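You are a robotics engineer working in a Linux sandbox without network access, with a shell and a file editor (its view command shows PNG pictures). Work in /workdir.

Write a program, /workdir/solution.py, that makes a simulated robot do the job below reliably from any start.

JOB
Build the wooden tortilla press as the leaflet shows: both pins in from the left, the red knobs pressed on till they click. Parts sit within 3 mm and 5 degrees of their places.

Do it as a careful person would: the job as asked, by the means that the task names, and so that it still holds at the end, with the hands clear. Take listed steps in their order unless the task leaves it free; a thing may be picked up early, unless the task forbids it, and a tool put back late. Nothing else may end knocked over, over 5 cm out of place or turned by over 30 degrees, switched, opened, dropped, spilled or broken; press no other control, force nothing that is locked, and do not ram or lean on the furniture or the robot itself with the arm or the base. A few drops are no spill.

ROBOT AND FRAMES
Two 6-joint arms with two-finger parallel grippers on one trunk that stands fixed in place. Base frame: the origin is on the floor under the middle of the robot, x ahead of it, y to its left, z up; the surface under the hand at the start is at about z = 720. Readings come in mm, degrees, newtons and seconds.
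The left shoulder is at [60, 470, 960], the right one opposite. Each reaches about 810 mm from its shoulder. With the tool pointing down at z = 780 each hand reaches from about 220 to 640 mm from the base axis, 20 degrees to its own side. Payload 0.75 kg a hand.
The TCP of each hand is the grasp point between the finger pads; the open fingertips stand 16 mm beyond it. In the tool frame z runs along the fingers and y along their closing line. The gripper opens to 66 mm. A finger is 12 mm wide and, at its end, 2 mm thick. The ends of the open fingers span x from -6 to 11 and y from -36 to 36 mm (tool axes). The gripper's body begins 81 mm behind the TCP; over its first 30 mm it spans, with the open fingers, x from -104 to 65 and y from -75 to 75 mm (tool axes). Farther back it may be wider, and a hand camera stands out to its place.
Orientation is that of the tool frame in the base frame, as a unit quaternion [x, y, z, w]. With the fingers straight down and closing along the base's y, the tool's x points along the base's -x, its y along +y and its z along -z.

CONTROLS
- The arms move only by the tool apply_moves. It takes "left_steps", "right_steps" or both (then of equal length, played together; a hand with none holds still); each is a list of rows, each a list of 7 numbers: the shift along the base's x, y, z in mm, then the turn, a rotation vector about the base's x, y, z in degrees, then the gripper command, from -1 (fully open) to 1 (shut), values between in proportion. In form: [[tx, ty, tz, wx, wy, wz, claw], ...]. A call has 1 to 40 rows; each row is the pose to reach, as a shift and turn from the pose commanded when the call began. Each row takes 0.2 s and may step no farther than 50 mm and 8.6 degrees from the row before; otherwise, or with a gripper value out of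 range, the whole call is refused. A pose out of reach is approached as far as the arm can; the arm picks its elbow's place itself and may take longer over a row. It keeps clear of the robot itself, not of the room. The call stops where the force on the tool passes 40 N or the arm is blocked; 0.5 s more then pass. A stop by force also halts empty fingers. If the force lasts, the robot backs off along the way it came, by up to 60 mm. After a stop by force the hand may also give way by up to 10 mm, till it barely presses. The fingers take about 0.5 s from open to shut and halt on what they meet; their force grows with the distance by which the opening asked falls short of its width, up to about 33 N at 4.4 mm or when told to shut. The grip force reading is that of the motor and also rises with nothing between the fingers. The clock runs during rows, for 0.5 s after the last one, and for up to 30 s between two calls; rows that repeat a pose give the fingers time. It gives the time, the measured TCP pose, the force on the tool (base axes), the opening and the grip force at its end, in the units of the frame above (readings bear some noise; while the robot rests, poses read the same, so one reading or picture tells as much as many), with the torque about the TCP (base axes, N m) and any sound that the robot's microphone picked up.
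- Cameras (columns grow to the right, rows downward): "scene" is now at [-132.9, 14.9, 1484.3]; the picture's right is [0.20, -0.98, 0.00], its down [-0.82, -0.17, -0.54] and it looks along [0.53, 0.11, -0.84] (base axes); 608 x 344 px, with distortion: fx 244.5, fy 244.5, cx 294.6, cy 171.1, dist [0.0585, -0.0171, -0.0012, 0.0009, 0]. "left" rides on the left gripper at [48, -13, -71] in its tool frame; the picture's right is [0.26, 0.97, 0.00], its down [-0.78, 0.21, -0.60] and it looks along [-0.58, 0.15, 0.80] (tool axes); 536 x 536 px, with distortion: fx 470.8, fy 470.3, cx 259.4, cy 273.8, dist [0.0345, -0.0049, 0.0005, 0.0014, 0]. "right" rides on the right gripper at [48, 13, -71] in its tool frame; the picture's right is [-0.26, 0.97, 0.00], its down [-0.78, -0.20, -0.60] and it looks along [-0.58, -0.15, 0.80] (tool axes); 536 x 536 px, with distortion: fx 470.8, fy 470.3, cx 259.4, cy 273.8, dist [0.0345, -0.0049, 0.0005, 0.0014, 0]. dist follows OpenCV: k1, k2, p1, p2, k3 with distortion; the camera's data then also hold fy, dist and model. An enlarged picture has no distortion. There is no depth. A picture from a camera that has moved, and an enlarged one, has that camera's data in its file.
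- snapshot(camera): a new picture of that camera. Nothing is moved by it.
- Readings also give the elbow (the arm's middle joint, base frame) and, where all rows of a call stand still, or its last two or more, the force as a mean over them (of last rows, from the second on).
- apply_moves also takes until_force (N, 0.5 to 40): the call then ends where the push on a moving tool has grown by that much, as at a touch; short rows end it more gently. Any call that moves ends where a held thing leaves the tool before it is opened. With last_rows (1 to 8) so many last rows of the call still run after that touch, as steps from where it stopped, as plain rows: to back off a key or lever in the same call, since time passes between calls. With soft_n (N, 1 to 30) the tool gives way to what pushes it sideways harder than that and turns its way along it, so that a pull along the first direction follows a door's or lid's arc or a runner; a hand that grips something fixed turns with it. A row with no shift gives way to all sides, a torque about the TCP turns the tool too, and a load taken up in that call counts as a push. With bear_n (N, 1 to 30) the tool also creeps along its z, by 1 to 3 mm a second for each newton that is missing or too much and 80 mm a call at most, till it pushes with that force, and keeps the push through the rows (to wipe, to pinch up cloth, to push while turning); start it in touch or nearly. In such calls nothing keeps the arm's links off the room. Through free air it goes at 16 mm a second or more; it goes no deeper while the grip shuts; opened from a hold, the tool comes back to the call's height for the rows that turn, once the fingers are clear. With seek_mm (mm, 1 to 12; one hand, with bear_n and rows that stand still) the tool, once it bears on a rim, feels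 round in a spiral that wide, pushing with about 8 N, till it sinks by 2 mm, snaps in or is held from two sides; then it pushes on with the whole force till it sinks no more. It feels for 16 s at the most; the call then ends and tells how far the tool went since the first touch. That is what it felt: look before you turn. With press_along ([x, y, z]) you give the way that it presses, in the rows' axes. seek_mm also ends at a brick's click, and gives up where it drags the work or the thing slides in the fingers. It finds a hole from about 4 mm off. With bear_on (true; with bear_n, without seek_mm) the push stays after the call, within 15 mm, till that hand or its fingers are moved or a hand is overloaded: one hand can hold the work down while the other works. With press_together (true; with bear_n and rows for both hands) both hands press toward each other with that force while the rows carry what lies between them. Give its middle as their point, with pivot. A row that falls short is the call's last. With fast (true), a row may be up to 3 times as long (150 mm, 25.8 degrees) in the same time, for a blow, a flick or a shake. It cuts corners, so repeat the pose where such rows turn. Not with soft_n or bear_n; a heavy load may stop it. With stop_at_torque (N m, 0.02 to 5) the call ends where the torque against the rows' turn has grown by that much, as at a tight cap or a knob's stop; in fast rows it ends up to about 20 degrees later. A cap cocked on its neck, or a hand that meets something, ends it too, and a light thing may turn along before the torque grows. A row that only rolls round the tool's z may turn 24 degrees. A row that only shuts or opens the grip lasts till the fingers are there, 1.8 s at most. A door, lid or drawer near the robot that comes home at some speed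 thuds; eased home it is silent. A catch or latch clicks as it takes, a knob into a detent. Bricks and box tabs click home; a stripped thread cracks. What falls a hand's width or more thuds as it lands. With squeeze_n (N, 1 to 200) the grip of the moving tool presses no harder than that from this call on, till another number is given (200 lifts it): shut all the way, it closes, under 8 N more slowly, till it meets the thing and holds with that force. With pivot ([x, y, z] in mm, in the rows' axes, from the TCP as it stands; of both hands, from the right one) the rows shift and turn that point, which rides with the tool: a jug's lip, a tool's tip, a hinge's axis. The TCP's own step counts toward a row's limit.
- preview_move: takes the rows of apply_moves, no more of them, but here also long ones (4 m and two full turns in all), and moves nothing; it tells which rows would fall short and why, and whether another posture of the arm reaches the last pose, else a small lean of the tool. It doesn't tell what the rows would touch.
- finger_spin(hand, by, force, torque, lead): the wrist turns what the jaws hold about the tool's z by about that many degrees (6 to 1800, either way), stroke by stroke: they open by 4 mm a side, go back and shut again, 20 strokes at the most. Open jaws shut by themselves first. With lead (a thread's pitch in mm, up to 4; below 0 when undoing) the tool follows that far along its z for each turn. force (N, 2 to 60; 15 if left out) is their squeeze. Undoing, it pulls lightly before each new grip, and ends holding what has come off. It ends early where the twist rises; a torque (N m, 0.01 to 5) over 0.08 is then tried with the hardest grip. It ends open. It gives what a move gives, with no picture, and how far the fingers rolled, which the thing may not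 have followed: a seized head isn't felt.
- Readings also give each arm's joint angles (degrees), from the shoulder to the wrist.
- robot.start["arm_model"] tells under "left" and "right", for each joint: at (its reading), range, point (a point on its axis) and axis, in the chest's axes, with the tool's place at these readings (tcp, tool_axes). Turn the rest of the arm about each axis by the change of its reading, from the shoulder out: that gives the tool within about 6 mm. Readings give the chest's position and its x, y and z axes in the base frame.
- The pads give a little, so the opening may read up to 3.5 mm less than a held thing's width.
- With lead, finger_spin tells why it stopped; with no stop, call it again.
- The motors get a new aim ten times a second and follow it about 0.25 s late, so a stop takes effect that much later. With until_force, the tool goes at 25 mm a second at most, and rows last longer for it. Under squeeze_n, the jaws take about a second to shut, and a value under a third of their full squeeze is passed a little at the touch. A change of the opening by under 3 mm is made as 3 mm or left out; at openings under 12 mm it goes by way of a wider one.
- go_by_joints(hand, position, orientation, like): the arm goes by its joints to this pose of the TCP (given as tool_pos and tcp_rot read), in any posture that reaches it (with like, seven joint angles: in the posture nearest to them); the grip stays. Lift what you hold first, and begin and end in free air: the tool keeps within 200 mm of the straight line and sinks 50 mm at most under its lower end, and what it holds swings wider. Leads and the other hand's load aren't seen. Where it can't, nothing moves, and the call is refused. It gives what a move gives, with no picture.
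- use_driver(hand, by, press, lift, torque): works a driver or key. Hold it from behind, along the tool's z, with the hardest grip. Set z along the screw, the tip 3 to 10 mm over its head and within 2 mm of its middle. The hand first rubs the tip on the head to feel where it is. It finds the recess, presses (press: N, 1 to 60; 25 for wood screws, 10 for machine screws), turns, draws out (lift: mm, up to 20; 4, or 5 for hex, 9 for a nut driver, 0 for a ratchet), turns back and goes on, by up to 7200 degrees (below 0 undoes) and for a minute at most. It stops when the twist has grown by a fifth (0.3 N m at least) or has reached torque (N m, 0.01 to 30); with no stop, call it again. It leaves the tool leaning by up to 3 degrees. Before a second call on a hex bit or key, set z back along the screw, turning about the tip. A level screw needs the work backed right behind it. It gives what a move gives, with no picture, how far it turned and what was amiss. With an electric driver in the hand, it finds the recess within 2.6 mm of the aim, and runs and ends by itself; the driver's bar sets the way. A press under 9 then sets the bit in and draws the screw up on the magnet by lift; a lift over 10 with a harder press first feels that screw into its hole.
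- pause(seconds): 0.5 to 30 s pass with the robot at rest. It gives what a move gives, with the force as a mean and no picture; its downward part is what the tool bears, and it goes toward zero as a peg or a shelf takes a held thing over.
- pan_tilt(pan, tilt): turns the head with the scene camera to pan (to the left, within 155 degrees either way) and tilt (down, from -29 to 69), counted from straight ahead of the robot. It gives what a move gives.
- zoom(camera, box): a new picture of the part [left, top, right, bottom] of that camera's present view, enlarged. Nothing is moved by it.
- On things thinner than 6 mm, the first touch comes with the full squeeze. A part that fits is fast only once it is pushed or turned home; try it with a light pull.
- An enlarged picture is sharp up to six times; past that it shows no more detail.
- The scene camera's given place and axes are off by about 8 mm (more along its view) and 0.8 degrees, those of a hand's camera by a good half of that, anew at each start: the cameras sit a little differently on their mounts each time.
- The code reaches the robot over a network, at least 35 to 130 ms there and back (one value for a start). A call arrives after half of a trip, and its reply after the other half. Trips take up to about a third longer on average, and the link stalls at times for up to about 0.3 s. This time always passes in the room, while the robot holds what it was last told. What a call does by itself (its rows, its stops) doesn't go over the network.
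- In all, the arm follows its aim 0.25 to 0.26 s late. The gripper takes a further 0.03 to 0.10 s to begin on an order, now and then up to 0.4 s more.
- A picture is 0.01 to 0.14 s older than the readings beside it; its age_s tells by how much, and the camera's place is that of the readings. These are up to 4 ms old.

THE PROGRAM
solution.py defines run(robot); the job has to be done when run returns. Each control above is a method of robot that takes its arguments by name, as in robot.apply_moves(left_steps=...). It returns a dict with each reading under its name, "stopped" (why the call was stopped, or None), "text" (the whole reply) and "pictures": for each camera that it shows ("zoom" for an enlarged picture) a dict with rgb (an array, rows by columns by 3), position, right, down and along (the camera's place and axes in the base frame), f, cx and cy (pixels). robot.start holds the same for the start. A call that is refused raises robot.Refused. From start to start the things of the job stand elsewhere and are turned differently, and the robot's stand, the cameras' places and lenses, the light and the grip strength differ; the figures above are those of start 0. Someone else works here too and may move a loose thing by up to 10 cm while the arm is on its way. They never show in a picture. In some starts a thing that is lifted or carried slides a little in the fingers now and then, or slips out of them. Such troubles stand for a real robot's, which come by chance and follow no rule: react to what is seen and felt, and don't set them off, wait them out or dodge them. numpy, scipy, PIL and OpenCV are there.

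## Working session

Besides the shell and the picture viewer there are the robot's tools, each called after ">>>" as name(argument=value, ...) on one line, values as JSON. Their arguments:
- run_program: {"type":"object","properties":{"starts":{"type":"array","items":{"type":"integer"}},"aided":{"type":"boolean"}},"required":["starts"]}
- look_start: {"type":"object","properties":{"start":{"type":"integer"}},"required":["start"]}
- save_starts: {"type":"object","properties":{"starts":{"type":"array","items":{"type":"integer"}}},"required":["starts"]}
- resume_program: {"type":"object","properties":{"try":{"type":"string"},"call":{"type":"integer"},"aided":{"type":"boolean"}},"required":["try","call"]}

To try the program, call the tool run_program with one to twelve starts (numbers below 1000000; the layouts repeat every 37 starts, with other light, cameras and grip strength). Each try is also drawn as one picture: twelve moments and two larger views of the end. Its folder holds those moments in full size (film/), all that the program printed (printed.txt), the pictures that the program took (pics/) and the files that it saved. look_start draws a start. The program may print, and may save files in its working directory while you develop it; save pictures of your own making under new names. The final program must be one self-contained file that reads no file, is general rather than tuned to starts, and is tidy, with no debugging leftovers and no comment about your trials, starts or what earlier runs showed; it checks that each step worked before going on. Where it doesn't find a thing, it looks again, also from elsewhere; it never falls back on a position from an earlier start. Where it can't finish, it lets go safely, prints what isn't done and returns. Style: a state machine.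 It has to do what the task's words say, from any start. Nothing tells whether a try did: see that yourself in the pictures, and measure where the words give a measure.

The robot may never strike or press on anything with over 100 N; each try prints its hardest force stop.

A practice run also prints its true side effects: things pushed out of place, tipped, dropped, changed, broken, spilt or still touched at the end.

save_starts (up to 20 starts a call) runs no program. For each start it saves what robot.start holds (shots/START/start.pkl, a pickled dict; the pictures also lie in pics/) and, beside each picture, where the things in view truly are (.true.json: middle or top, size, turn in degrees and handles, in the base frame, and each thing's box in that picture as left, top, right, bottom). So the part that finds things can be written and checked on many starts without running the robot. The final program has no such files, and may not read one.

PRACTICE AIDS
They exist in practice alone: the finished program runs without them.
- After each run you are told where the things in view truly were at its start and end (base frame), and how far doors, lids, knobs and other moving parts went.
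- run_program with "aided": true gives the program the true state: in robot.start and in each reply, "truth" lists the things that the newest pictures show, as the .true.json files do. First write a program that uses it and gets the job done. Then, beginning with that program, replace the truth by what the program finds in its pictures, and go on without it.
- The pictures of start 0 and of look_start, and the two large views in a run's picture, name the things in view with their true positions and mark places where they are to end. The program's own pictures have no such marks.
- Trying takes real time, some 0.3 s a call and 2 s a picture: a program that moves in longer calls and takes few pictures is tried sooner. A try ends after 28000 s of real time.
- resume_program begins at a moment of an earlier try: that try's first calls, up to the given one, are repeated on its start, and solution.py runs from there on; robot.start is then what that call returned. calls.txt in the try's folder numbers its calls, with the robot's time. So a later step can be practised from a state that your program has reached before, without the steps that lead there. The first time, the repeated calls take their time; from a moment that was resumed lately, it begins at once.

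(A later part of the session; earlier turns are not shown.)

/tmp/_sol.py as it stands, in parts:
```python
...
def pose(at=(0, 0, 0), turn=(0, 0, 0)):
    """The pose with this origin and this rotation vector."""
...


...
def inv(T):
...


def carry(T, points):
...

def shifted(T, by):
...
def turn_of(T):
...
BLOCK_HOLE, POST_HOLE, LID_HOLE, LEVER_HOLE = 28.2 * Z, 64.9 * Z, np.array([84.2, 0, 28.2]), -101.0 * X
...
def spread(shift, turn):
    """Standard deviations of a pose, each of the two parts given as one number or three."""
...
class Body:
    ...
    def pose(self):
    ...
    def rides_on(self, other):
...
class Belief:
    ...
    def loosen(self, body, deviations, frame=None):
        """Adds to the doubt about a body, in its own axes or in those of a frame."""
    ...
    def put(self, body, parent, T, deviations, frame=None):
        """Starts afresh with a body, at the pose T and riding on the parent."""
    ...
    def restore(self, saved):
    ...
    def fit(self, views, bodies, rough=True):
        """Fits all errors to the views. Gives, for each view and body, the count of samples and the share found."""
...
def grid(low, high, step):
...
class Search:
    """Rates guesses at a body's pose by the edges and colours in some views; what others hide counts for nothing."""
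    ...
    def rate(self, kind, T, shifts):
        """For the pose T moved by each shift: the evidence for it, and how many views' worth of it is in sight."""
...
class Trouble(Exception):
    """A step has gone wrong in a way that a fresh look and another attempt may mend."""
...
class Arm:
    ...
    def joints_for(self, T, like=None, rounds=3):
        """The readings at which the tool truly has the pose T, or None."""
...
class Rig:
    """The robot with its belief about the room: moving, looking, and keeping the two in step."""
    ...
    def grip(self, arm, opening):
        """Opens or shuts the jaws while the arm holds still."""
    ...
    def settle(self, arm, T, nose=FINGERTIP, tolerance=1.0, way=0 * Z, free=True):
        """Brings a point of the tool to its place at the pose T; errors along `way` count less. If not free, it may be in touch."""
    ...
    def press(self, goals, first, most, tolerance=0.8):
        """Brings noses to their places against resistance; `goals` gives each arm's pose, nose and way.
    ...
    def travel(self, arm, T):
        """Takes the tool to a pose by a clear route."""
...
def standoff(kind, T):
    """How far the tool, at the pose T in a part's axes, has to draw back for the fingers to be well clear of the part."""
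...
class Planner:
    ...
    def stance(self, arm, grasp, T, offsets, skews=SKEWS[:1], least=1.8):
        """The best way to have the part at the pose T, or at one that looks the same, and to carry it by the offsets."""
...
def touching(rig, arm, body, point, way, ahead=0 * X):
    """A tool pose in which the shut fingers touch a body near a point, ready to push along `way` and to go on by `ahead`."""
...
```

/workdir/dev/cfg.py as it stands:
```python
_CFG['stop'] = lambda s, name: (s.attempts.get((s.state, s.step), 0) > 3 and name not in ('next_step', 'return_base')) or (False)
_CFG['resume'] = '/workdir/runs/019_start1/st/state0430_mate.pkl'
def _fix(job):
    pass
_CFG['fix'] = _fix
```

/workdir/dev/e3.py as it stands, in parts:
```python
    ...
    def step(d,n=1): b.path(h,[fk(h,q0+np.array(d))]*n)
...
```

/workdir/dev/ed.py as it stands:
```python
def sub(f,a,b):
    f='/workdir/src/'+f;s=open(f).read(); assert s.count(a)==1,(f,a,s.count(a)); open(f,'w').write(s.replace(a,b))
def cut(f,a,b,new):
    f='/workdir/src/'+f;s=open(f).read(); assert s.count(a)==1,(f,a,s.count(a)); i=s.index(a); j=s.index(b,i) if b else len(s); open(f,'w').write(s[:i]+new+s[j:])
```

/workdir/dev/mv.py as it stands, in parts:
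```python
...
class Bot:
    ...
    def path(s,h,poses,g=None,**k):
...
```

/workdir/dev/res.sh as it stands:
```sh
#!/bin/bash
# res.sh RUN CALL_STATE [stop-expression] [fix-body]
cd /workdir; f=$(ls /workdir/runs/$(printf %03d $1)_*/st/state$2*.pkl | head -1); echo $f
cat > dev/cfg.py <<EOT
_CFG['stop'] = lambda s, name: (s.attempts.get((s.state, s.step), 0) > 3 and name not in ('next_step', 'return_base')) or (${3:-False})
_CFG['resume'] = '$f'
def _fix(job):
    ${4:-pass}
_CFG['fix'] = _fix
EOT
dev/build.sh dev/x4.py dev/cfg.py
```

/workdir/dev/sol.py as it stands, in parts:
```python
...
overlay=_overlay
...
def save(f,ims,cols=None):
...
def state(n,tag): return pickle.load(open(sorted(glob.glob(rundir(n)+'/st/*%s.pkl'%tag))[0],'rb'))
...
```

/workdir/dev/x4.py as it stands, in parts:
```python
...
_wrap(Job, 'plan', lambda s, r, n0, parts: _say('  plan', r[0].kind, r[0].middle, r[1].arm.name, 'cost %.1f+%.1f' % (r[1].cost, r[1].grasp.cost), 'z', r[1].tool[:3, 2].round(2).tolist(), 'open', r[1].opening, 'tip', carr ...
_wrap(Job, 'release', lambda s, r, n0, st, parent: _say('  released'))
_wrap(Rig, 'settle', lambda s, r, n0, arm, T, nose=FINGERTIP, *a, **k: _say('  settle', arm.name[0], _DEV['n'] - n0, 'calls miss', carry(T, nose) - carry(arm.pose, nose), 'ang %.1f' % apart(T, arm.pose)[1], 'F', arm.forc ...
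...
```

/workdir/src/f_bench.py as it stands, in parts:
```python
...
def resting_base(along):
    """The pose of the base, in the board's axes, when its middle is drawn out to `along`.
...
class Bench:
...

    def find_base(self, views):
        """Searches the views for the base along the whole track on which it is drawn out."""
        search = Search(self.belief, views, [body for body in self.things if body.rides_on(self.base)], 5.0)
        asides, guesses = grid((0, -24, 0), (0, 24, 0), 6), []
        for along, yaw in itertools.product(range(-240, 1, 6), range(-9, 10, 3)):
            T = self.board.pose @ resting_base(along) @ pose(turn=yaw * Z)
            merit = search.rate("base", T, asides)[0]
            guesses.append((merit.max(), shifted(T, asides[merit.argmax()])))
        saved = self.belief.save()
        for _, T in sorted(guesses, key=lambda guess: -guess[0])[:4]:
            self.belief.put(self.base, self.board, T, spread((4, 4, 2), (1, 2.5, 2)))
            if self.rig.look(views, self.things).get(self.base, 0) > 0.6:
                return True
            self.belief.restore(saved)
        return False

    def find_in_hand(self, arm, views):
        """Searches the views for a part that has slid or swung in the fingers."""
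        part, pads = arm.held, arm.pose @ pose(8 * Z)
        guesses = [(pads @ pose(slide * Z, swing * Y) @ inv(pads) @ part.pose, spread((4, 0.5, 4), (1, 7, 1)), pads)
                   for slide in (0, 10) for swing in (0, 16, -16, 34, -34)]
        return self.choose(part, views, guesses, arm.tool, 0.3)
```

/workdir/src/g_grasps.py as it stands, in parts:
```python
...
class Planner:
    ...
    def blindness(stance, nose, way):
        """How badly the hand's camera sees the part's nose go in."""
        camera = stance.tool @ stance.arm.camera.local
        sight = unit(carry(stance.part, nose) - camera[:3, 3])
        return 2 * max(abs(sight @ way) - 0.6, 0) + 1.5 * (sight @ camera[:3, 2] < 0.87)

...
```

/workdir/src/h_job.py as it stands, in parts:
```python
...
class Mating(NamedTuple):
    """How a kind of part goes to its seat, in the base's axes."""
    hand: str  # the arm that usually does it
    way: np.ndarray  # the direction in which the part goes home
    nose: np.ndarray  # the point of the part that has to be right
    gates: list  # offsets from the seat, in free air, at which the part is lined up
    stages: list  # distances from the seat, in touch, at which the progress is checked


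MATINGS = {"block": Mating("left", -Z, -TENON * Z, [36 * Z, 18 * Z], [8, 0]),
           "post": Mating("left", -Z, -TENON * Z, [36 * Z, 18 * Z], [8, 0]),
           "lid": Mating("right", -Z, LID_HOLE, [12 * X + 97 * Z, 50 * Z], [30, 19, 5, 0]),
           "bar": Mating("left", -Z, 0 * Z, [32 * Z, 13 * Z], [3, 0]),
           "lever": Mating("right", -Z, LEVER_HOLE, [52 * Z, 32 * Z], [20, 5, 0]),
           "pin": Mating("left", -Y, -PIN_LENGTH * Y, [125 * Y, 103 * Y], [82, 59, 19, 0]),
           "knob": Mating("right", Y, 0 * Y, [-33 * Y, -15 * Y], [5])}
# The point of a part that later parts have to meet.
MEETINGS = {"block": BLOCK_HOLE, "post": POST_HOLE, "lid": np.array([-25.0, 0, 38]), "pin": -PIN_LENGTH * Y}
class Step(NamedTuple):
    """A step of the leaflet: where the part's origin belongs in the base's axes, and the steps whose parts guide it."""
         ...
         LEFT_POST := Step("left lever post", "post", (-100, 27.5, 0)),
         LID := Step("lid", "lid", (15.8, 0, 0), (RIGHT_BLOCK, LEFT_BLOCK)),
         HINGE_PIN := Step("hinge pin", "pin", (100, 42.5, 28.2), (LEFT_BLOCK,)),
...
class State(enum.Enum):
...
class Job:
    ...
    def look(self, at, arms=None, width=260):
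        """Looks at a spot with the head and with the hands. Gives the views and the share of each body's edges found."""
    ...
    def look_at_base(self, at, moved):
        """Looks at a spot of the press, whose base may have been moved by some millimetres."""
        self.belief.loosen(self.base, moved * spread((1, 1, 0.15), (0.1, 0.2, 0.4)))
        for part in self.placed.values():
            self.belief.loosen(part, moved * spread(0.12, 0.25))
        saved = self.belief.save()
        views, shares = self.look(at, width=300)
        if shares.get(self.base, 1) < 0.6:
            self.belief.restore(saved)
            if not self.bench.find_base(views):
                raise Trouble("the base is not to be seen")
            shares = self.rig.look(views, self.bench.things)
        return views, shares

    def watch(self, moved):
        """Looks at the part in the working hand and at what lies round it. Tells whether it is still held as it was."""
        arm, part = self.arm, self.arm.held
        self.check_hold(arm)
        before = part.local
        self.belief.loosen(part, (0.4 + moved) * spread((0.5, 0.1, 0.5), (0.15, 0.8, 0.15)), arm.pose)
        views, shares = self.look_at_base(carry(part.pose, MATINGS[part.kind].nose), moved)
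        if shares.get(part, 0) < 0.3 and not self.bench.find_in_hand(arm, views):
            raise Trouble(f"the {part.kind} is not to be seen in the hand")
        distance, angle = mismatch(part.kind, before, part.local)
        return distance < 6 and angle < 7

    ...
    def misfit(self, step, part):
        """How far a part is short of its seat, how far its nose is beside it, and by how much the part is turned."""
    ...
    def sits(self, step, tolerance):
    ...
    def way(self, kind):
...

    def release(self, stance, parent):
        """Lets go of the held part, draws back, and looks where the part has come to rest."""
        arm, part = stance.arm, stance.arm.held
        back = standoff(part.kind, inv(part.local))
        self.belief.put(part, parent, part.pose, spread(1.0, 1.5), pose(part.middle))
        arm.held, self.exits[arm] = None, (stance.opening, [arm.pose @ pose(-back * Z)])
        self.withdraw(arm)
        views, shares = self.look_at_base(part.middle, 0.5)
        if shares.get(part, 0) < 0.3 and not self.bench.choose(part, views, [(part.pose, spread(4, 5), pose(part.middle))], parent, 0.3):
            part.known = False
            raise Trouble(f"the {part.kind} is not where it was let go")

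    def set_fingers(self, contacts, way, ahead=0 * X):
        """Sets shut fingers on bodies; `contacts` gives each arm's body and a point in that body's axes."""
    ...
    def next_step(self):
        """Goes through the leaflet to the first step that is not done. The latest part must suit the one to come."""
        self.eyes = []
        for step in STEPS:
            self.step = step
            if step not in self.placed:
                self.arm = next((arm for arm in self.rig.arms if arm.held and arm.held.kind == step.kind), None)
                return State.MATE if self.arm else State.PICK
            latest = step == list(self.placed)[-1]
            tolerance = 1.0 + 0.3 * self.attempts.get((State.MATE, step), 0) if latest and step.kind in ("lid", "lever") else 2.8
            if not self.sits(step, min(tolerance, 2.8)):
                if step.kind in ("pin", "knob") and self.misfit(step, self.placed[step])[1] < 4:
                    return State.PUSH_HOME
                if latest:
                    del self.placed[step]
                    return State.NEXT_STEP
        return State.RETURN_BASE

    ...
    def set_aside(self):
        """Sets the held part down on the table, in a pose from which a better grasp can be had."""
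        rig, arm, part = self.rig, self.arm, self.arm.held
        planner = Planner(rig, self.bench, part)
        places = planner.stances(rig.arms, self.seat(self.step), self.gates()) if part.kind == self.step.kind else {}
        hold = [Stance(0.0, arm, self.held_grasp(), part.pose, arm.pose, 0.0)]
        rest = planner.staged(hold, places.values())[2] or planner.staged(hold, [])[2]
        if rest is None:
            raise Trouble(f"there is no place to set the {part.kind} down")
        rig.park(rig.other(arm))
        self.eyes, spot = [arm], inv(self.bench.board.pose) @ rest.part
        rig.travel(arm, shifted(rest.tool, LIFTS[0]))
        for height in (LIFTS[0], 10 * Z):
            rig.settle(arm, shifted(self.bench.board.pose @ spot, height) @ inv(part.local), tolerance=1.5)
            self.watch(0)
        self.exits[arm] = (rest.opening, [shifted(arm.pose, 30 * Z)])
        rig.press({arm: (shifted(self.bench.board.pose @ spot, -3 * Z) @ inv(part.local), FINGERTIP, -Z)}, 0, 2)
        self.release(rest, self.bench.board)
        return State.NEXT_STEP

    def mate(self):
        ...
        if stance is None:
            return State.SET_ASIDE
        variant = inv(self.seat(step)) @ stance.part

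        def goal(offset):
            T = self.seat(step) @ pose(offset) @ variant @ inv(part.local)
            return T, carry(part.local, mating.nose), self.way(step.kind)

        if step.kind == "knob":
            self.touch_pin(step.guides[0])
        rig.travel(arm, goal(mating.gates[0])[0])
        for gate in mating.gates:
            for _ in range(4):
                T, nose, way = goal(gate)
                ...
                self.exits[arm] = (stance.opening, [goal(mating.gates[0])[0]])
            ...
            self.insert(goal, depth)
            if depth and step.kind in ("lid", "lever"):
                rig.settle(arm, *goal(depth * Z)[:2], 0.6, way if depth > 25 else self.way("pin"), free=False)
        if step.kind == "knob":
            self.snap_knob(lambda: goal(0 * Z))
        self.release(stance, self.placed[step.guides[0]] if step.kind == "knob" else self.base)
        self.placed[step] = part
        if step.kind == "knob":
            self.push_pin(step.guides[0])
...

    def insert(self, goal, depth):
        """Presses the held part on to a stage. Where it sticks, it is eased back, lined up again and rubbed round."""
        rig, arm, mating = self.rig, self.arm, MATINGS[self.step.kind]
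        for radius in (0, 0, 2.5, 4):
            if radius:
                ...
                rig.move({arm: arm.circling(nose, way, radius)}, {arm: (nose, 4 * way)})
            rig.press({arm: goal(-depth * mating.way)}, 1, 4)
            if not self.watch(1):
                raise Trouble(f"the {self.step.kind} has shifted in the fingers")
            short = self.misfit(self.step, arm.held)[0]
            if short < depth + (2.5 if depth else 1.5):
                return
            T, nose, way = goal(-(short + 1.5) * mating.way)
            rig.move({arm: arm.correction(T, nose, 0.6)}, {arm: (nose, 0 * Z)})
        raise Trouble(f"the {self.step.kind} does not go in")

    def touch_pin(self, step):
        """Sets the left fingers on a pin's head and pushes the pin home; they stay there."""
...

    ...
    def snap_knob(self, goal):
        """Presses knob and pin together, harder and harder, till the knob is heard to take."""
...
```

View /workdir/m.png

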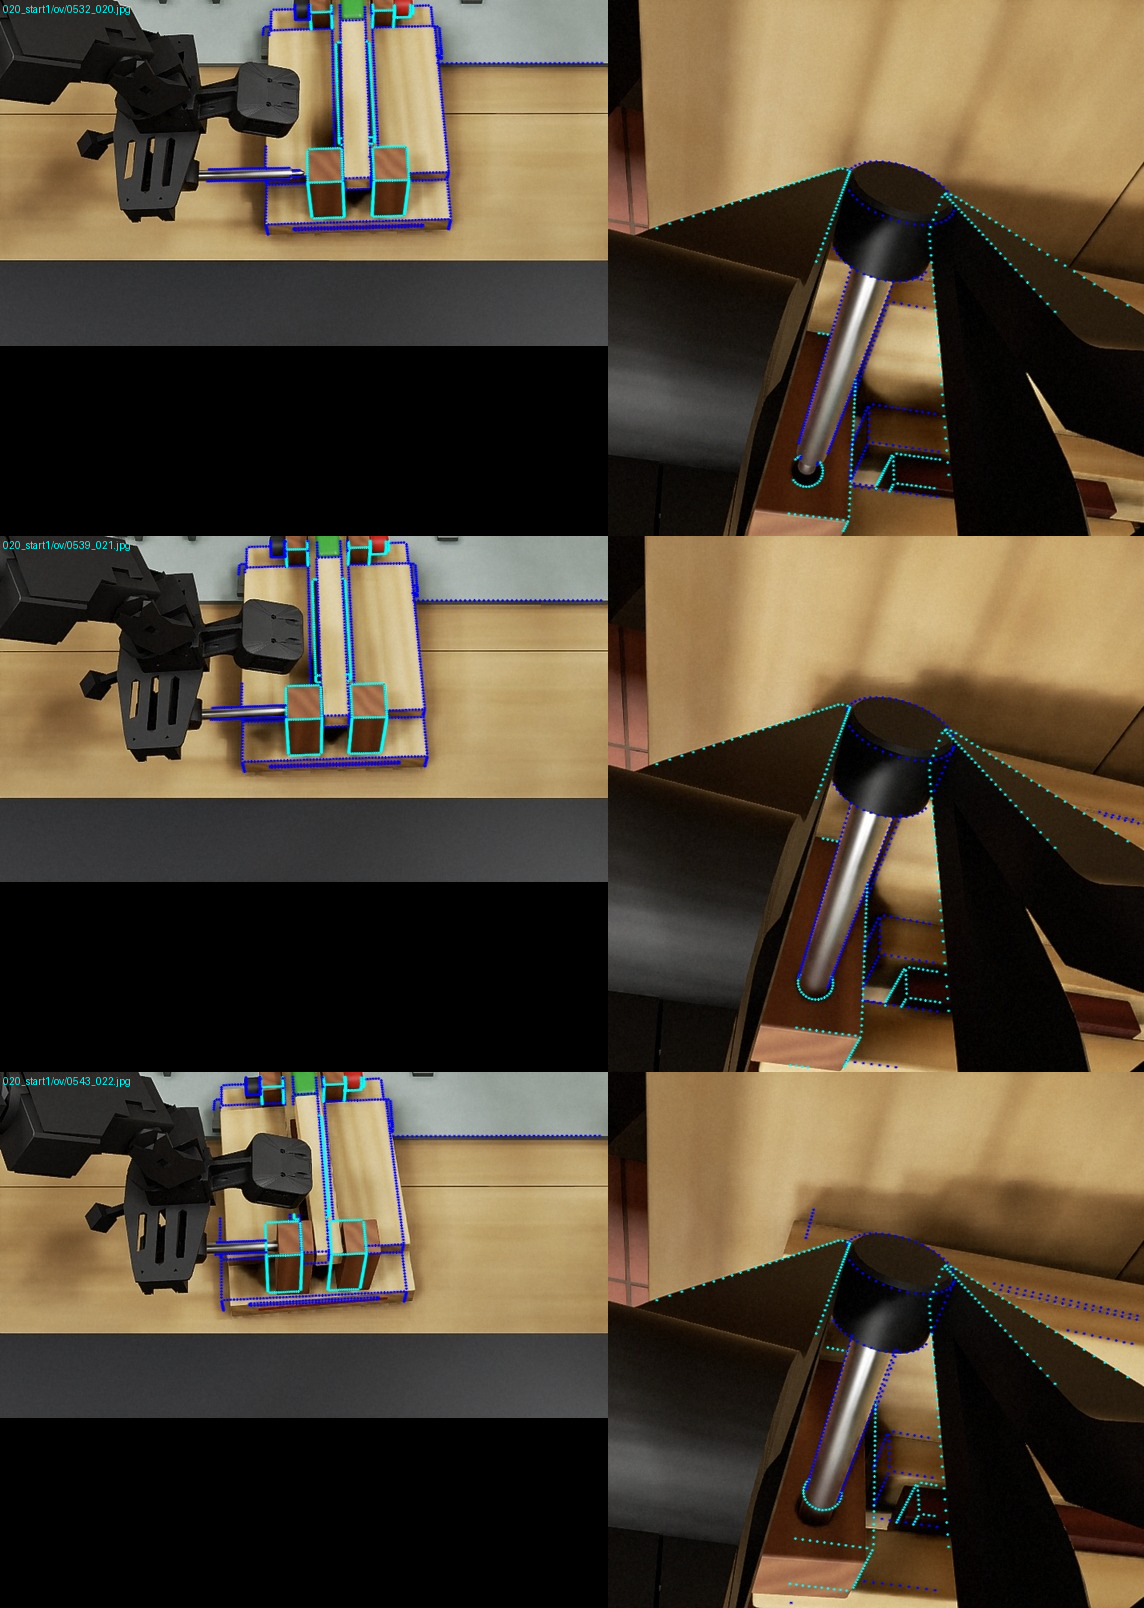

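```bash
cd /workdir; cat > dev/q1.py <<'E'
from sol import *
for tag in (16,17,18,19,20,21,27,35,36):
    job,views,bodies,a,k,truth=state(20,'_%03d'%tag)
    job.rig.look(views,bodies)
    b=job.belief
    lev=[p for p in job.bench.parts if p.kind=='lever'][0]
    out=[]
    for name,vs in (('scene',views[:1]),('hand',views[1:]),('both',views)):
      for fixed in (0,1):
        saved=b.save()
        T=lev.local.copy()
        T=pose((T[0,3],T[1,3],65)) if fixed else T
        b.put(lev,job.base,job.base.pose@T,spread((2,1,0.1),(0.1,0.1,0.5)) if fixed else spread(1.5,1.5))
        f=b.fit(vs,[lev])
        out.append('%s%d x%.1f z%.1f sd%.1f'%(name,fixed,lev.local[0,3],lev.local[2,3],np.sqrt(b.cov[lev.slot,lev.slot][0,0])))
        b.restore(saved)
    print(tag,' | '.join(out))
    if tag==20: print([ (s.name,carry(p.local,POST_HOLE).round(1)) for s,p in job.placed.items() if s.kind=='post'])
E
cd dev; python3 q1.py
```

```text
16 scene0 x2.8 z66.8 sd0.8 | scene1 x3.5 z65.0 sd0.3 | hand0 x-0.7 z69.1 sd0.5 | hand1 x2.7 z65.0 sd0.4 | both0 x0.8 z67.5 sd0.5 | both1 x3.2 z65.0 sd0.3
17 scene0 x3.1 z66.1 sd0.9 | scene1 x3.2 z65.0 sd0.3 | hand0 x2.1 z66.4 sd1.5 | hand1 x2.1 z65.0 sd2.0 | both0 x3.1 z66.1 sd0.9 | both1 x3.2 z65.0 sd0.3
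18 scene0 x3.3 z65.9 sd0.9 | scene1 x3.3 z65.0 sd0.3 | hand0 x2.3 z66.3 sd1.5 | hand1 x2.3 z65.0 sd2.0 | both0 x3.3 z65.9 sd0.9 | both1 x3.3 z65.0 sd0.3
19 scene0 x3.1 z65.8 sd0.7 | scene1 x3.6 z65.0 sd0.3 | hand0 x2.8 z66.0 sd1.5 | hand1 x2.7 z65.0 sd2.0 | both0 x3.0 z65.9 sd0.3 | both1 x3.5 z65.1 sd0.3
20 scene0 x3.0 z66.2 sd0.7 | scene1 x3.6 z65.0 sd0.2 | hand0 x2.8 z65.8 sd1.5 | hand1 x2.8 z65.0 sd2.0 | both0 x3.1 z65.9 sd0.3 | both1 x3.6 z65.0 sd0.2
[('right lever post', array([-100.4,  -28. ,   66.2])), ('left lever post', array([-100.3,   27.6,   66.1]))]
21 scene0 x2.8 z65.9 sd0.7 | scene1 x3.3 z65.0 sd0.3 | hand0 x2.9 z65.8 sd1.5 | hand1 x2.9 z65.0 sd2.0 | both0 x3.1 z65.5 sd0.3 | both1 x3.2 z65.0 sd0.3
27 scene0 x3.6 z65.7 sd0.8 | scene1 x3.2 z65.0 sd0.3 | hand0 x4.8 z67.3 sd1.2 | hand1 x2.5 z65.1 sd0.7 | both0 x3.0 z67.6 sd0.3 | both1 x2.9 z65.0 sd0.3
35 scene0 x1.9 z67.2 sd0.7 | scene1 x1.7 z65.0 sd0.3 | hand0 x2.6 z67.9 sd1.1 | hand1 x0.9 z65.0 sd0.6 | both0 x1.5 z67.9 sd0.3 | both1 x1.4 z65.0 sd0.3
36 scene0 x2.0 z67.1 sd0.7 | scene1 x1.8 z65.0 sd0.3 | hand0 x0.7 z69.0 sd0.9 | hand1 x0.8 z65.0 sd0.5 | both0 x1.6 z67.7 sd0.2 | both1 x1.5 z65.0 sd0.3
```

```bash
cd /workdir; cat > dev/q1.py <<'E'
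from sol import *
ims=[]
for tag in (16,36):
    job,views,bodies,a,k,truth=state(20,'_%03d'%tag)
    job.rig.look(views,bodies)
    b=job.belief
    lev=[p for p in job.bench.parts if p.kind=='lever'][0]
    T=lev.local.copy()
    T=pose((T[0,3],T[1,3],65))
    b.put(lev,job.base,job.base.pose@T,spread((2,1,0.1),(0.1,0.1,0.5)))
    f=b.fit(views,[lev])
    print([ (c,round(s,2)) for c,s in f.values()], lev.local[:3,3])
    ims+=[views[1].rgb,overlay(b,views[1],[lev])]
save('/workdir/m.png',[cv2.resize(i,None,fx=1.3,fy=1.3,interpolation=cv2.INTER_CUBIC) for i in ims],2)
E
cd dev; python3 q1.py
```

```text
[(89, np.float32(0.9)), (113, np.float32(0.53))] [ 3.24  0.09 64.99]
[(76, np.float32(0.84)), (105, np.float32(0.84))] [ 1.52 -0.65 65.05]
```

View /workdir/m.png

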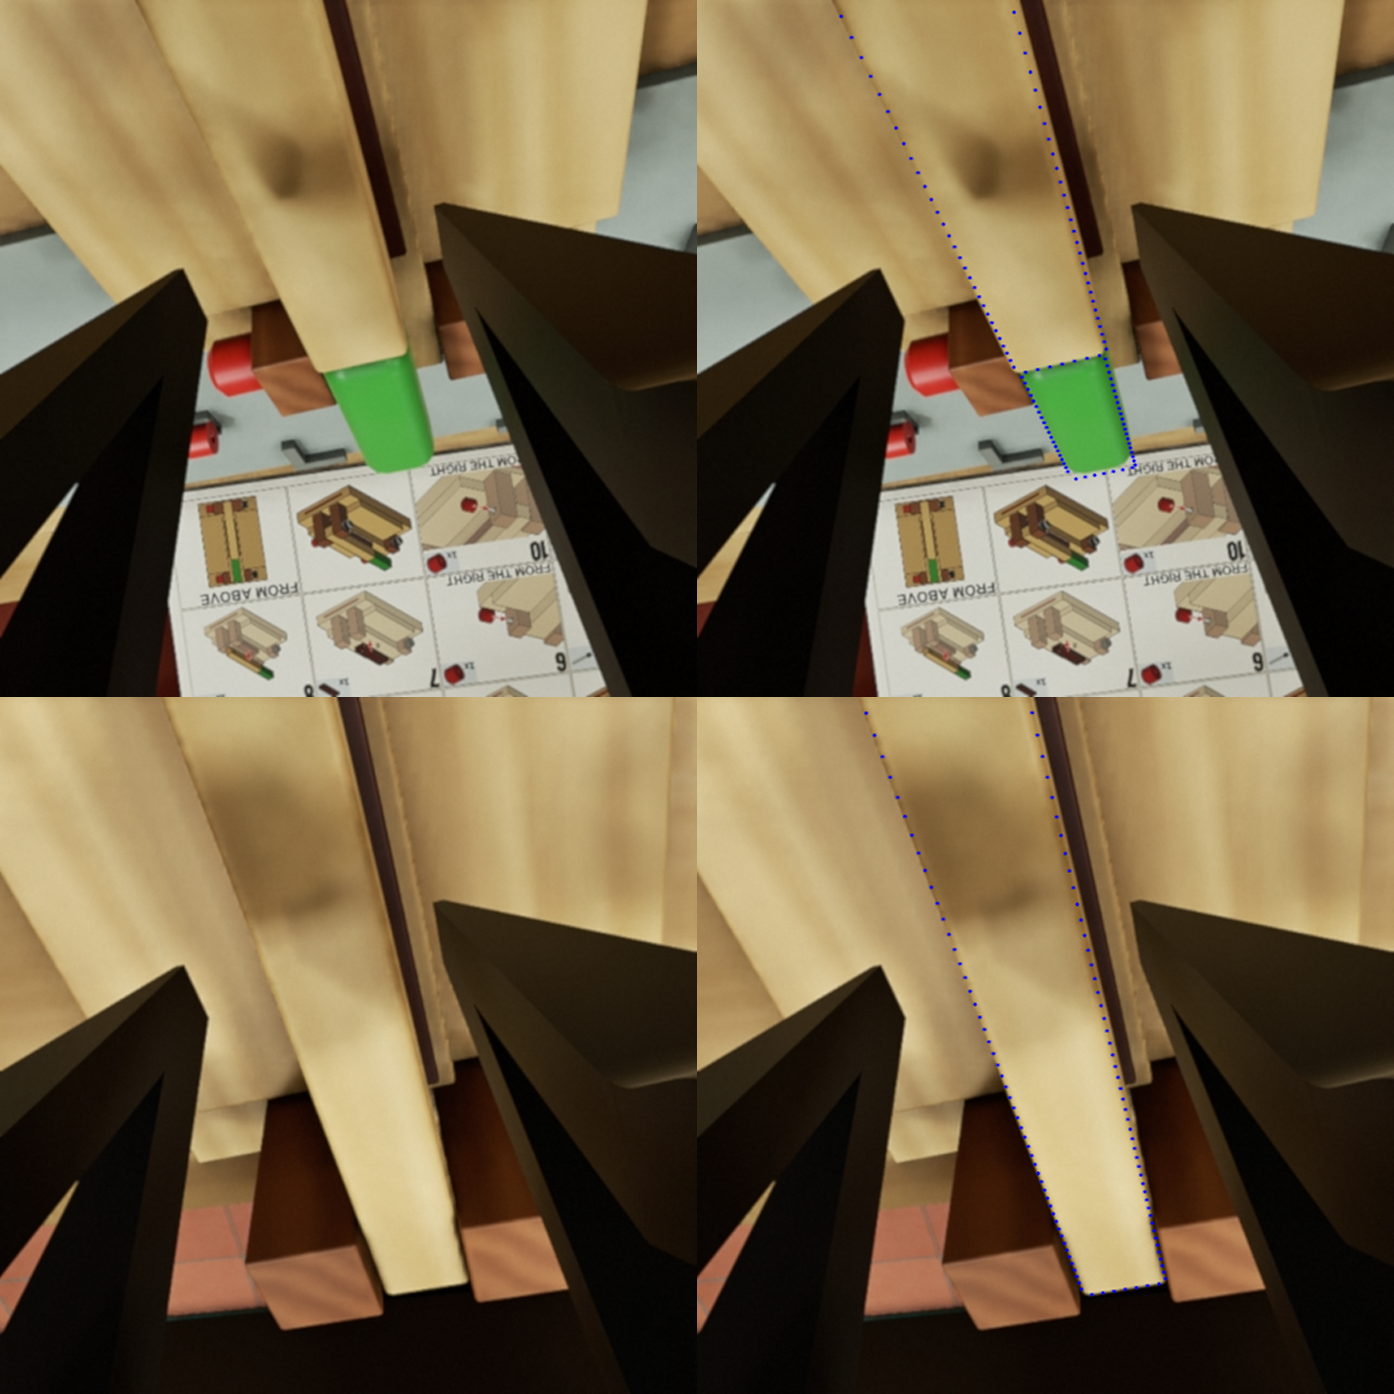

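```bash
cd /workdir; ls runs/020_start1/pics | sed 's/^[0-9]*_//' | sort | uniq -c; python3 - <<'E'
import os,glob,json
fs=sorted(glob.glob('/workdir/runs/020_start1/ov/*.jpg'))
t=[os.path.getmtime(f) for f in fs]
print([(os.path.basename(f)[:4],round(x-t[0])) for f,x in zip(fs,t)])
E
cat > /tmp/e.py <<'E'
import sys; sys.path.insert(0,'/workdir/dev')
from ed import *
sub('h_job.py','LID := Step("lid", "lid", (15.8, 0, 0)','LID := Step("lid", "lid", (15.8, 0, 0.4)')
sub('h_job.py','''# The point of a part that later parts''','''# These parts lie flat on what is under them, and nothing but their pin fixes them lengthwise.
SLIDING = ("lid", "lever")
# The point of a part that later parts''')
cut('h_job.py','''        for part in self.placed.values():
            self.belief.loosen(part, moved * spread(0.12, 0.25))''','''    def watch(''','''        for part in self.placed.values():
            self.belief.loosen(part, moved * (spread((0.3, 0.15, 0.01), (0.01, 0.01, 0.2)) if part.kind in SLIDING else spread(0.12, 0.25)))
        saved = self.belief.save()
        views, shares = self.look(at, width=300)
        if shares.get(self.base, 1) < 0.75:
            self.belief.restore(saved)
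            shares = self.bench.find_base(views)
        for part in self.placed.values():
            if shares.get(part, 1) < 0.45:
                self.belief.loosen(part, spread(1.5, 1.5))
        return views, shares

''')
cut('f_bench.py','''    def find_base(''','''    def find_in_hand''','''    def base_guesses(self, views):
        """Poses and deviations for the base: near where it was, and then along the whole track on which it is drawn out."""
        yield from ((self.base.pose, scale * spread((1, 1.3, 0.3), (0.4, 0.3, 0.5))) for scale in (0.5, 3, 8))
        search = Search(self.belief, views, [body for body in self.things if body.rides_on(self.base)], 5.0)
        asides, guesses = grid((0, -36, 0), (0, 36, 0), 6), []
        for along, yaw in itertools.product(range(-240, 1, 6), range(-12, 13, 3)):
            T = self.board.pose @ resting_base(along) @ pose(turn=yaw * Z)
            merit = search.rate("base", T, asides)[0]
            guesses.append((merit.max(), shifted(T, asides[merit.argmax()])))
        yield from ((T, spread((4, 4, 2), (1, 2.5, 2))) for _, T in sorted(guesses, key=lambda guess: -guess[0])[:4])

    def find_base(self, views):
        """Searches the views for the base, which is not quite where it was. Gives the shares of the best fit."""
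        saved, best = self.belief.save(), (0.55, None, None)
        for T, deviations in self.base_guesses(views):
            self.belief.put(self.base, self.board, T, deviations)
            shares = self.rig.look(views, self.things)
            if shares.get(self.base, 0) > best[0]:
                best = (shares[self.base], shares, self.belief.save())
            self.belief.restore(saved)
            if best[0] > 0.78:
                break
        if best[1] is None:
            raise Trouble("the base is not to be seen")
        self.belief.restore(best[2])
        return best[1]

''')
sub('g_grasps.py','+ 1.5 * (sight @ camera[:3, 2] < 0.87)','+ 4 * (sight @ camera[:3, 2] < 0.87)')
E
python3 /tmp/e.py; cat > dev/q1.py <<'E'
from sol import *
job,views,bodies,a,k,truth=state(20,'_022')
_look=Rig.look
def L(s,v,b):
    r=_look(s,v,b);print(' '.join('%s %.2f'%(b.kind,x) for b,x in r.items()),job.base.local[:3,3],turn_of(job.base.local));return r
Rig.look=L
job.bench.find_base(views)
save('/workdir/m.png',[overlay(job.belief,v,job.bench.things) for v in views])
E
cd dev; time python3 q1.py
```

```text
     64 zoom.json
     64 zoom.png
[('0432', 0), ('0435', 9), ('0440', 17), ('0447', 35), ('0454', 57), ('0459', 73), ('0466', 93), ('0470', 102), ('0473', 107), ('0485', 128), ('0488', 132), ('0491', 136), ('0494', 142), ('0498', 152), ('0504', 167), ('0508', 173), ('0512', 198), ('0522', 214), ('0526', 227), ('0532', 239), ('0539', 253), ('0543', 265), ('0543', 266), ('0543', 267), ('0543', 267), ('0543', 268), ('0548', 304), ('0559', 328), ('0562', 332), ('0568', 342), ('0572', 349), ('0577', 363), ('0583', 377), ('0587', 385), ('0591', 393), ('0594', 399)]
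board 0.49 base 0.47 lid 0.42 lever 0.32 knob 0.81 bar 0.27 post 0.47 post 0.44 block 0.91 block 0.86 pin 0.86 pin 0.68 [-210.83   -4.99   28.39] [ 0.25 -5.13  2.89]
board 0.83 base 0.83 lid 0.82 lever 0.84 knob 0.84 bar 0.70 post 0.90 post 0.68 block 0.96 block 1.00 pin 0.88 pin 0.78 [-213.83   -8.71   28.27] [ 1.35 -4.47  5.78]
real	0m1.411s
user	0m1.842s
sys	0m0.072s
```

View /workdir/m.png

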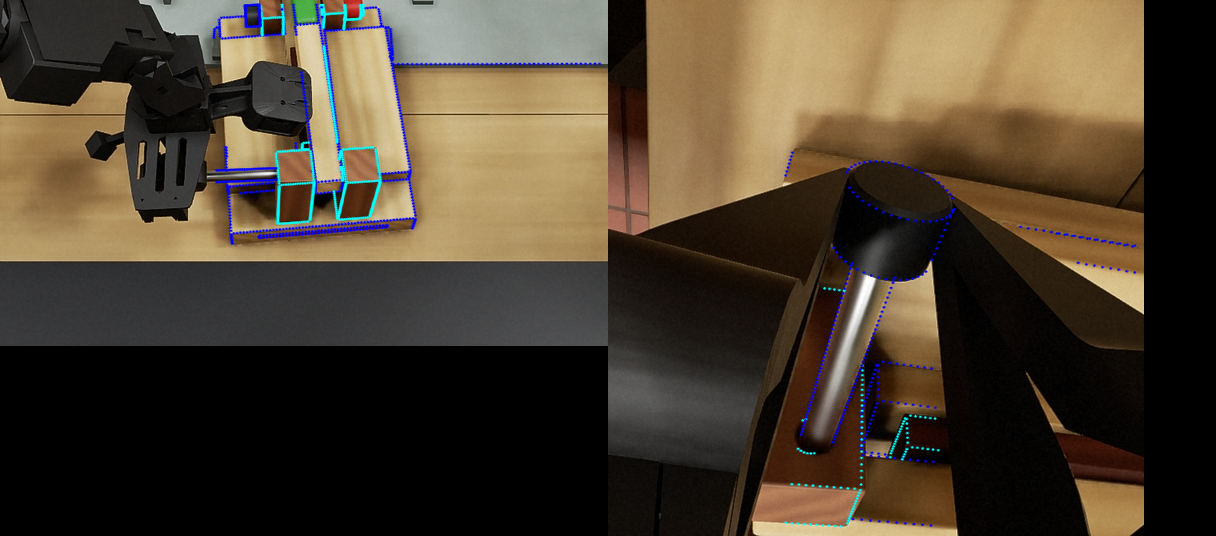

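```bash
cd /workdir; cat >> dev/q1.py <<'E'
print(job.misfit(job.step,job.arm.held), [(s.name,(p.local[:3,3]).round(1),turn_of(p.local).round(1)) for s,p in job.placed.items() if s.kind in('post','lever')], turn_of(inv(job.base.pose)@job.arm.held.pose))
E
(cd dev; python3 q1.py | tail -1)
cat > /tmp/e.py <<'E'
import sys; sys.path.insert(0,'/workdir/dev')
from ed import *
sub('h_job.py','''        if step.kind == "knob":
            self.touch_pin(step.guides[0])
        rig.travel(''','''        if step.kind == "knob":
            self.touch_pin(step.guides[0])
        if step.kind == "pin":
            self.back_base(step)
        rig.travel(''')
sub('h_job.py','''            if depth and step.kind in ("lid", "lever"):''','''            if depth and step.kind in SLIDING:''')
sub('h_job.py','''            self.snap_knob(lambda: goal(0 * Z))
''','''            self.snap_knob(lambda: goal(0 * Z))
        if step.kind in SLIDING:
            self.trim(stance)
''')
sub('h_job.py','''        rig, arm, mating = self.rig, self.arm, MATINGS[self.step.kind]
        for radius in (0, 0, 2.5, 4):''','''        rig, arm, mating = self.rig, self.arm, MATINGS[self.step.kind]
        for radius in (0, 0, 2, 3.5):''')
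sub('h_job.py','''            rig.press({arm: goal(-depth * mating.way)}, 1, 4)
''','''            short = self.misfit(self.step, arm.held)[0]
            for stop in np.linspace(short, depth, 2 + int(max(short - depth, 0) / mating.stride))[1:]:
                if rig.press({arm: goal(-stop * mating.way)}, 1, 4) > 3:
                    break
''')
sub('h_job.py','''at which the progress is checked
''','''at which the progress is checked
    stride: float = 25  # the longest push, which also limits the force where the part sticks
''')
sub('h_job.py','[82, 59, 19, 0]),','[82, 59, 45, 19, 0], 9),')
sub('h_job.py','''    def touch_pin(self, step):''','''    def trim(self, stance):
        """Lets a part lie, looks whether its hole lines up, and slides it along with a fresh pinch till it does."""
        rig, arm, part = self.rig, self.arm, self.arm.held
        for turn in range(4):
            seat = inv(self.base.pose) @ self.seat(self.step)
            lying = inv(seat) @ inv(self.base.pose) @ part.pose @ inv(inv(stance.seat) @ stance.part)
''' if False else '''    def touch_pin(self, step):''')
E
python3 /tmp/e.py
```

```text
(np.float64(72.32210205295323), np.float64(2.3330065312906845), np.float64(5.379581178723974)) [('right lever post', array([-100.4,  -27.6,    1.5]), array([ 1.9, -0.2,  0.2])), ('left lever post', array([-99.8,  27.6,   1.4]), array([1.2, 1.4, 0.2])), ('lever', array([ 2.9, -0.4, 65.5]), array([0. , 0.3, 0.9]))] [  6.54 179.56  -5.33]
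```

```bash
cd /workdir; cat > /tmp/e.py <<'E'
import sys; sys.path.insert(0,'/workdir/dev')
from ed import *
sub('h_job.py','''            self.trim(stance)
        self.release(stance, self.placed''','''            self.trim(stance, variant)
        self.release(stance, part, self.placed''')
sub('h_job.py','self.release(rest, self.bench.board)','self.release(rest, part, self.bench.board)')
sub('h_job.py','''    def release(self, stance, parent):
        """Lets go of the held part, draws back, and looks where the part has come to rest."""
        arm, part = stance.arm, stance.arm.held
        back = standoff(part.kind, inv(part.local))
        self.belief.put(part, parent, part.pose, spread(1.0, 1.5), pose(part.middle))
''','''    def release(self, stance, part, parent):
        """Lets go of a part, draws back, and looks where the part has come to rest."""
        arm = stance.arm
        back = standoff(part.kind, inv(part.pose) @ arm.pose)
        if arm.held:
            self.belief.put(part, parent, part.pose, spread(1.0, 1.5), pose(part.middle))
''')
sub('h_job.py','''    def touch_pin(self, step):''','''    def trim(self, stance, variant):
        """Lets the part lie, looks whether its hole lines up, and slides it along with a fresh pinch till it does."""
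        rig, arm, part = self.rig, self.arm, self.arm.held
        offset, arm.held = inv(self.seat(self.step)) @ part.pose @ inv(variant), None
        for _ in range(4):
            flat = self.seat(self.step) @ pose(offset[:3, 3] * (1, 1, 0), turn_of(offset) * Z) @ variant
            self.belief.put(part, self.base, flat, spread((2, 1, 0.15), (0.1, 0.1, 0.8)))
            rig.grip(arm, stance.opening)
            self.look_at_base(carry(part.pose, MATINGS[part.kind].nose), 0.5)
            offset = inv(self.seat(self.step)) @ part.pose @ inv(variant)
            if abs(offset[0, 3]) < 0.7:
                return
            rig.grip(arm, 0)
            rig.settle(arm, shifted(arm.pose, -offset[0, 3] * self.base.pose[:3, 0]), tolerance=0.3, free=False)
            offset[0, 3] = 0
        self.belief.loosen(part, spread((2, 1, 0), (0, 0, 0.8)))

    def back_base(self, step):
        """Sets the right fingers against the base's side, in line with a pin, so that the base stays put."""
        self.set_fingers({self.rig.right: (self.base, (step.place[0], -85, -13))}, -self.way("pin"))
        self.eyes = [self.arm]

    def touch_pin(self, step):''')
sub('h_job.py','''            tolerance = 1.0 + 0.3 * self.attempts.get((State.MATE, step), 0) if latest and step.kind in ("lid", "lever") else 2.8
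            if not self.sits(step, min(tolerance, 2.8)):
''','''            if not self.sits(step, 2.8):
''')
E
python3 /tmp/e.py
sed -i "s/_wrap(Job, 'release', lambda s, r, n0, st, parent: _say('  released'))/_wrap(Job, 'release', lambda s, r, n0, st, part, parent: _say('  released', _rel(s, part)))/" dev/x4.py
dev/res.sh 20 0520_mate; cat > dev/q1.py <<'E'
from sol import *
job=state(20,'0520_mate')
for x in (-100,100):
    t=time.time();T=touching(job.rig,job.rig.right,job.base,carry(job.base.pose,(x,-85,-13)),-job.way('pin'))
    print(T[:3,2],T[:3,0],job.rig.right.joints_for(T),time.time()-t)
E
cd dev; python3 q1.py
```

```text
/workdir/runs/020_start1/st/state0520_mate.pkl
2372 solution.py
[-0.18  0.68 -0.71] [-0.81  0.3   0.5 ] [ 42.12  37.51 118.59  90.7   39.12  -8.63] 2.592620372772217
[ 0.    0.71 -0.71] [-1.  0. -0.] [ 29.63  49.12  84.14  65.83  42.45 -18.55] 1.9414730072021484
```

>>> resume_program(try="020_start1", call=520)

```text
start 1: the program ran to its end; ended at 830 s after 77 calls; force stops 0; side effects: prensa post is still touched; prensa post does not stay where it was left; picture: runs/021_start1/film.png
truly, at the start (base frame, mm): hinge block middle [732.0, 252.0, 749.0], turned -5.0 degrees; hinge block middle [619.0, 305.0, 758.0], turned -90.0 degrees; lever post middle [551.0, 305.0, 776.0], turned -90.0 degrees; lever post middle [492.0, 264.0, 776.0], turned 70.0 degrees; press lid middle [586.0, -320.0, 753.0], turned -90.0 degrees; pressure bar middle [614.0, 436.0, 736.0], turned -104.0 degrees; press lever middle [586.0, -185.0, 741.0], turned -90.0 degrees; steel pin middle [625.0, 194.0, 745.0], turned -2.0 degrees; steel pin middle [545.0, 194.0, 745.0], turned -2.0 degrees; red knob middle [625.0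, -125.0, 743.0], turned -94.0 degrees; red knob middle [545.0, -125.0, 743.0], turned -93.0 degrees; press base middle [585.0, 10.0, 743.0], turned -90.0 degrees; tortilla press board middle [585.0, 10.0, 733.0], turned -90.0 degrees
truly, at the end (base frame, mm): hinge block middle [470.0, 40.0, 782.0], turned -87.0 degrees; lever post middle [272.0, -54.0, 783.0], turned -82.0 degrees; lever post middle [269.0, 28.0, 783.0], turned 92.0 degrees; press lid middle [386.0, 6.0, 784.0], turned -88.0 degrees; pressure bar middle [359.0, 5.0, 802.0], turned -87.0 degrees; press lever middle [373.0, -25.0, 817.0], turned -85.0 degrees; steel pin middle [269.0, 4.0, 812.0], turned 165.0 degrees; red knob middle [623.0, -124.0, 743.0], turned -91.0 degrees; red knob middle [472.0, -44.0, 794.0], turned 1.0 degrees; press base middle [374.0, 5.0, 744.0], turned -88.0 degrees; tortilla press board middle [583.0, 11.0, 733.0], turned -90.0 degrees
mate (lever pin): the pin is not where it was let go
pick (pressure bar): no grasp suits the bar
pick (pressure bar): no grasp suits the bar
pick (pressure bar): no grasp suits the bar
```

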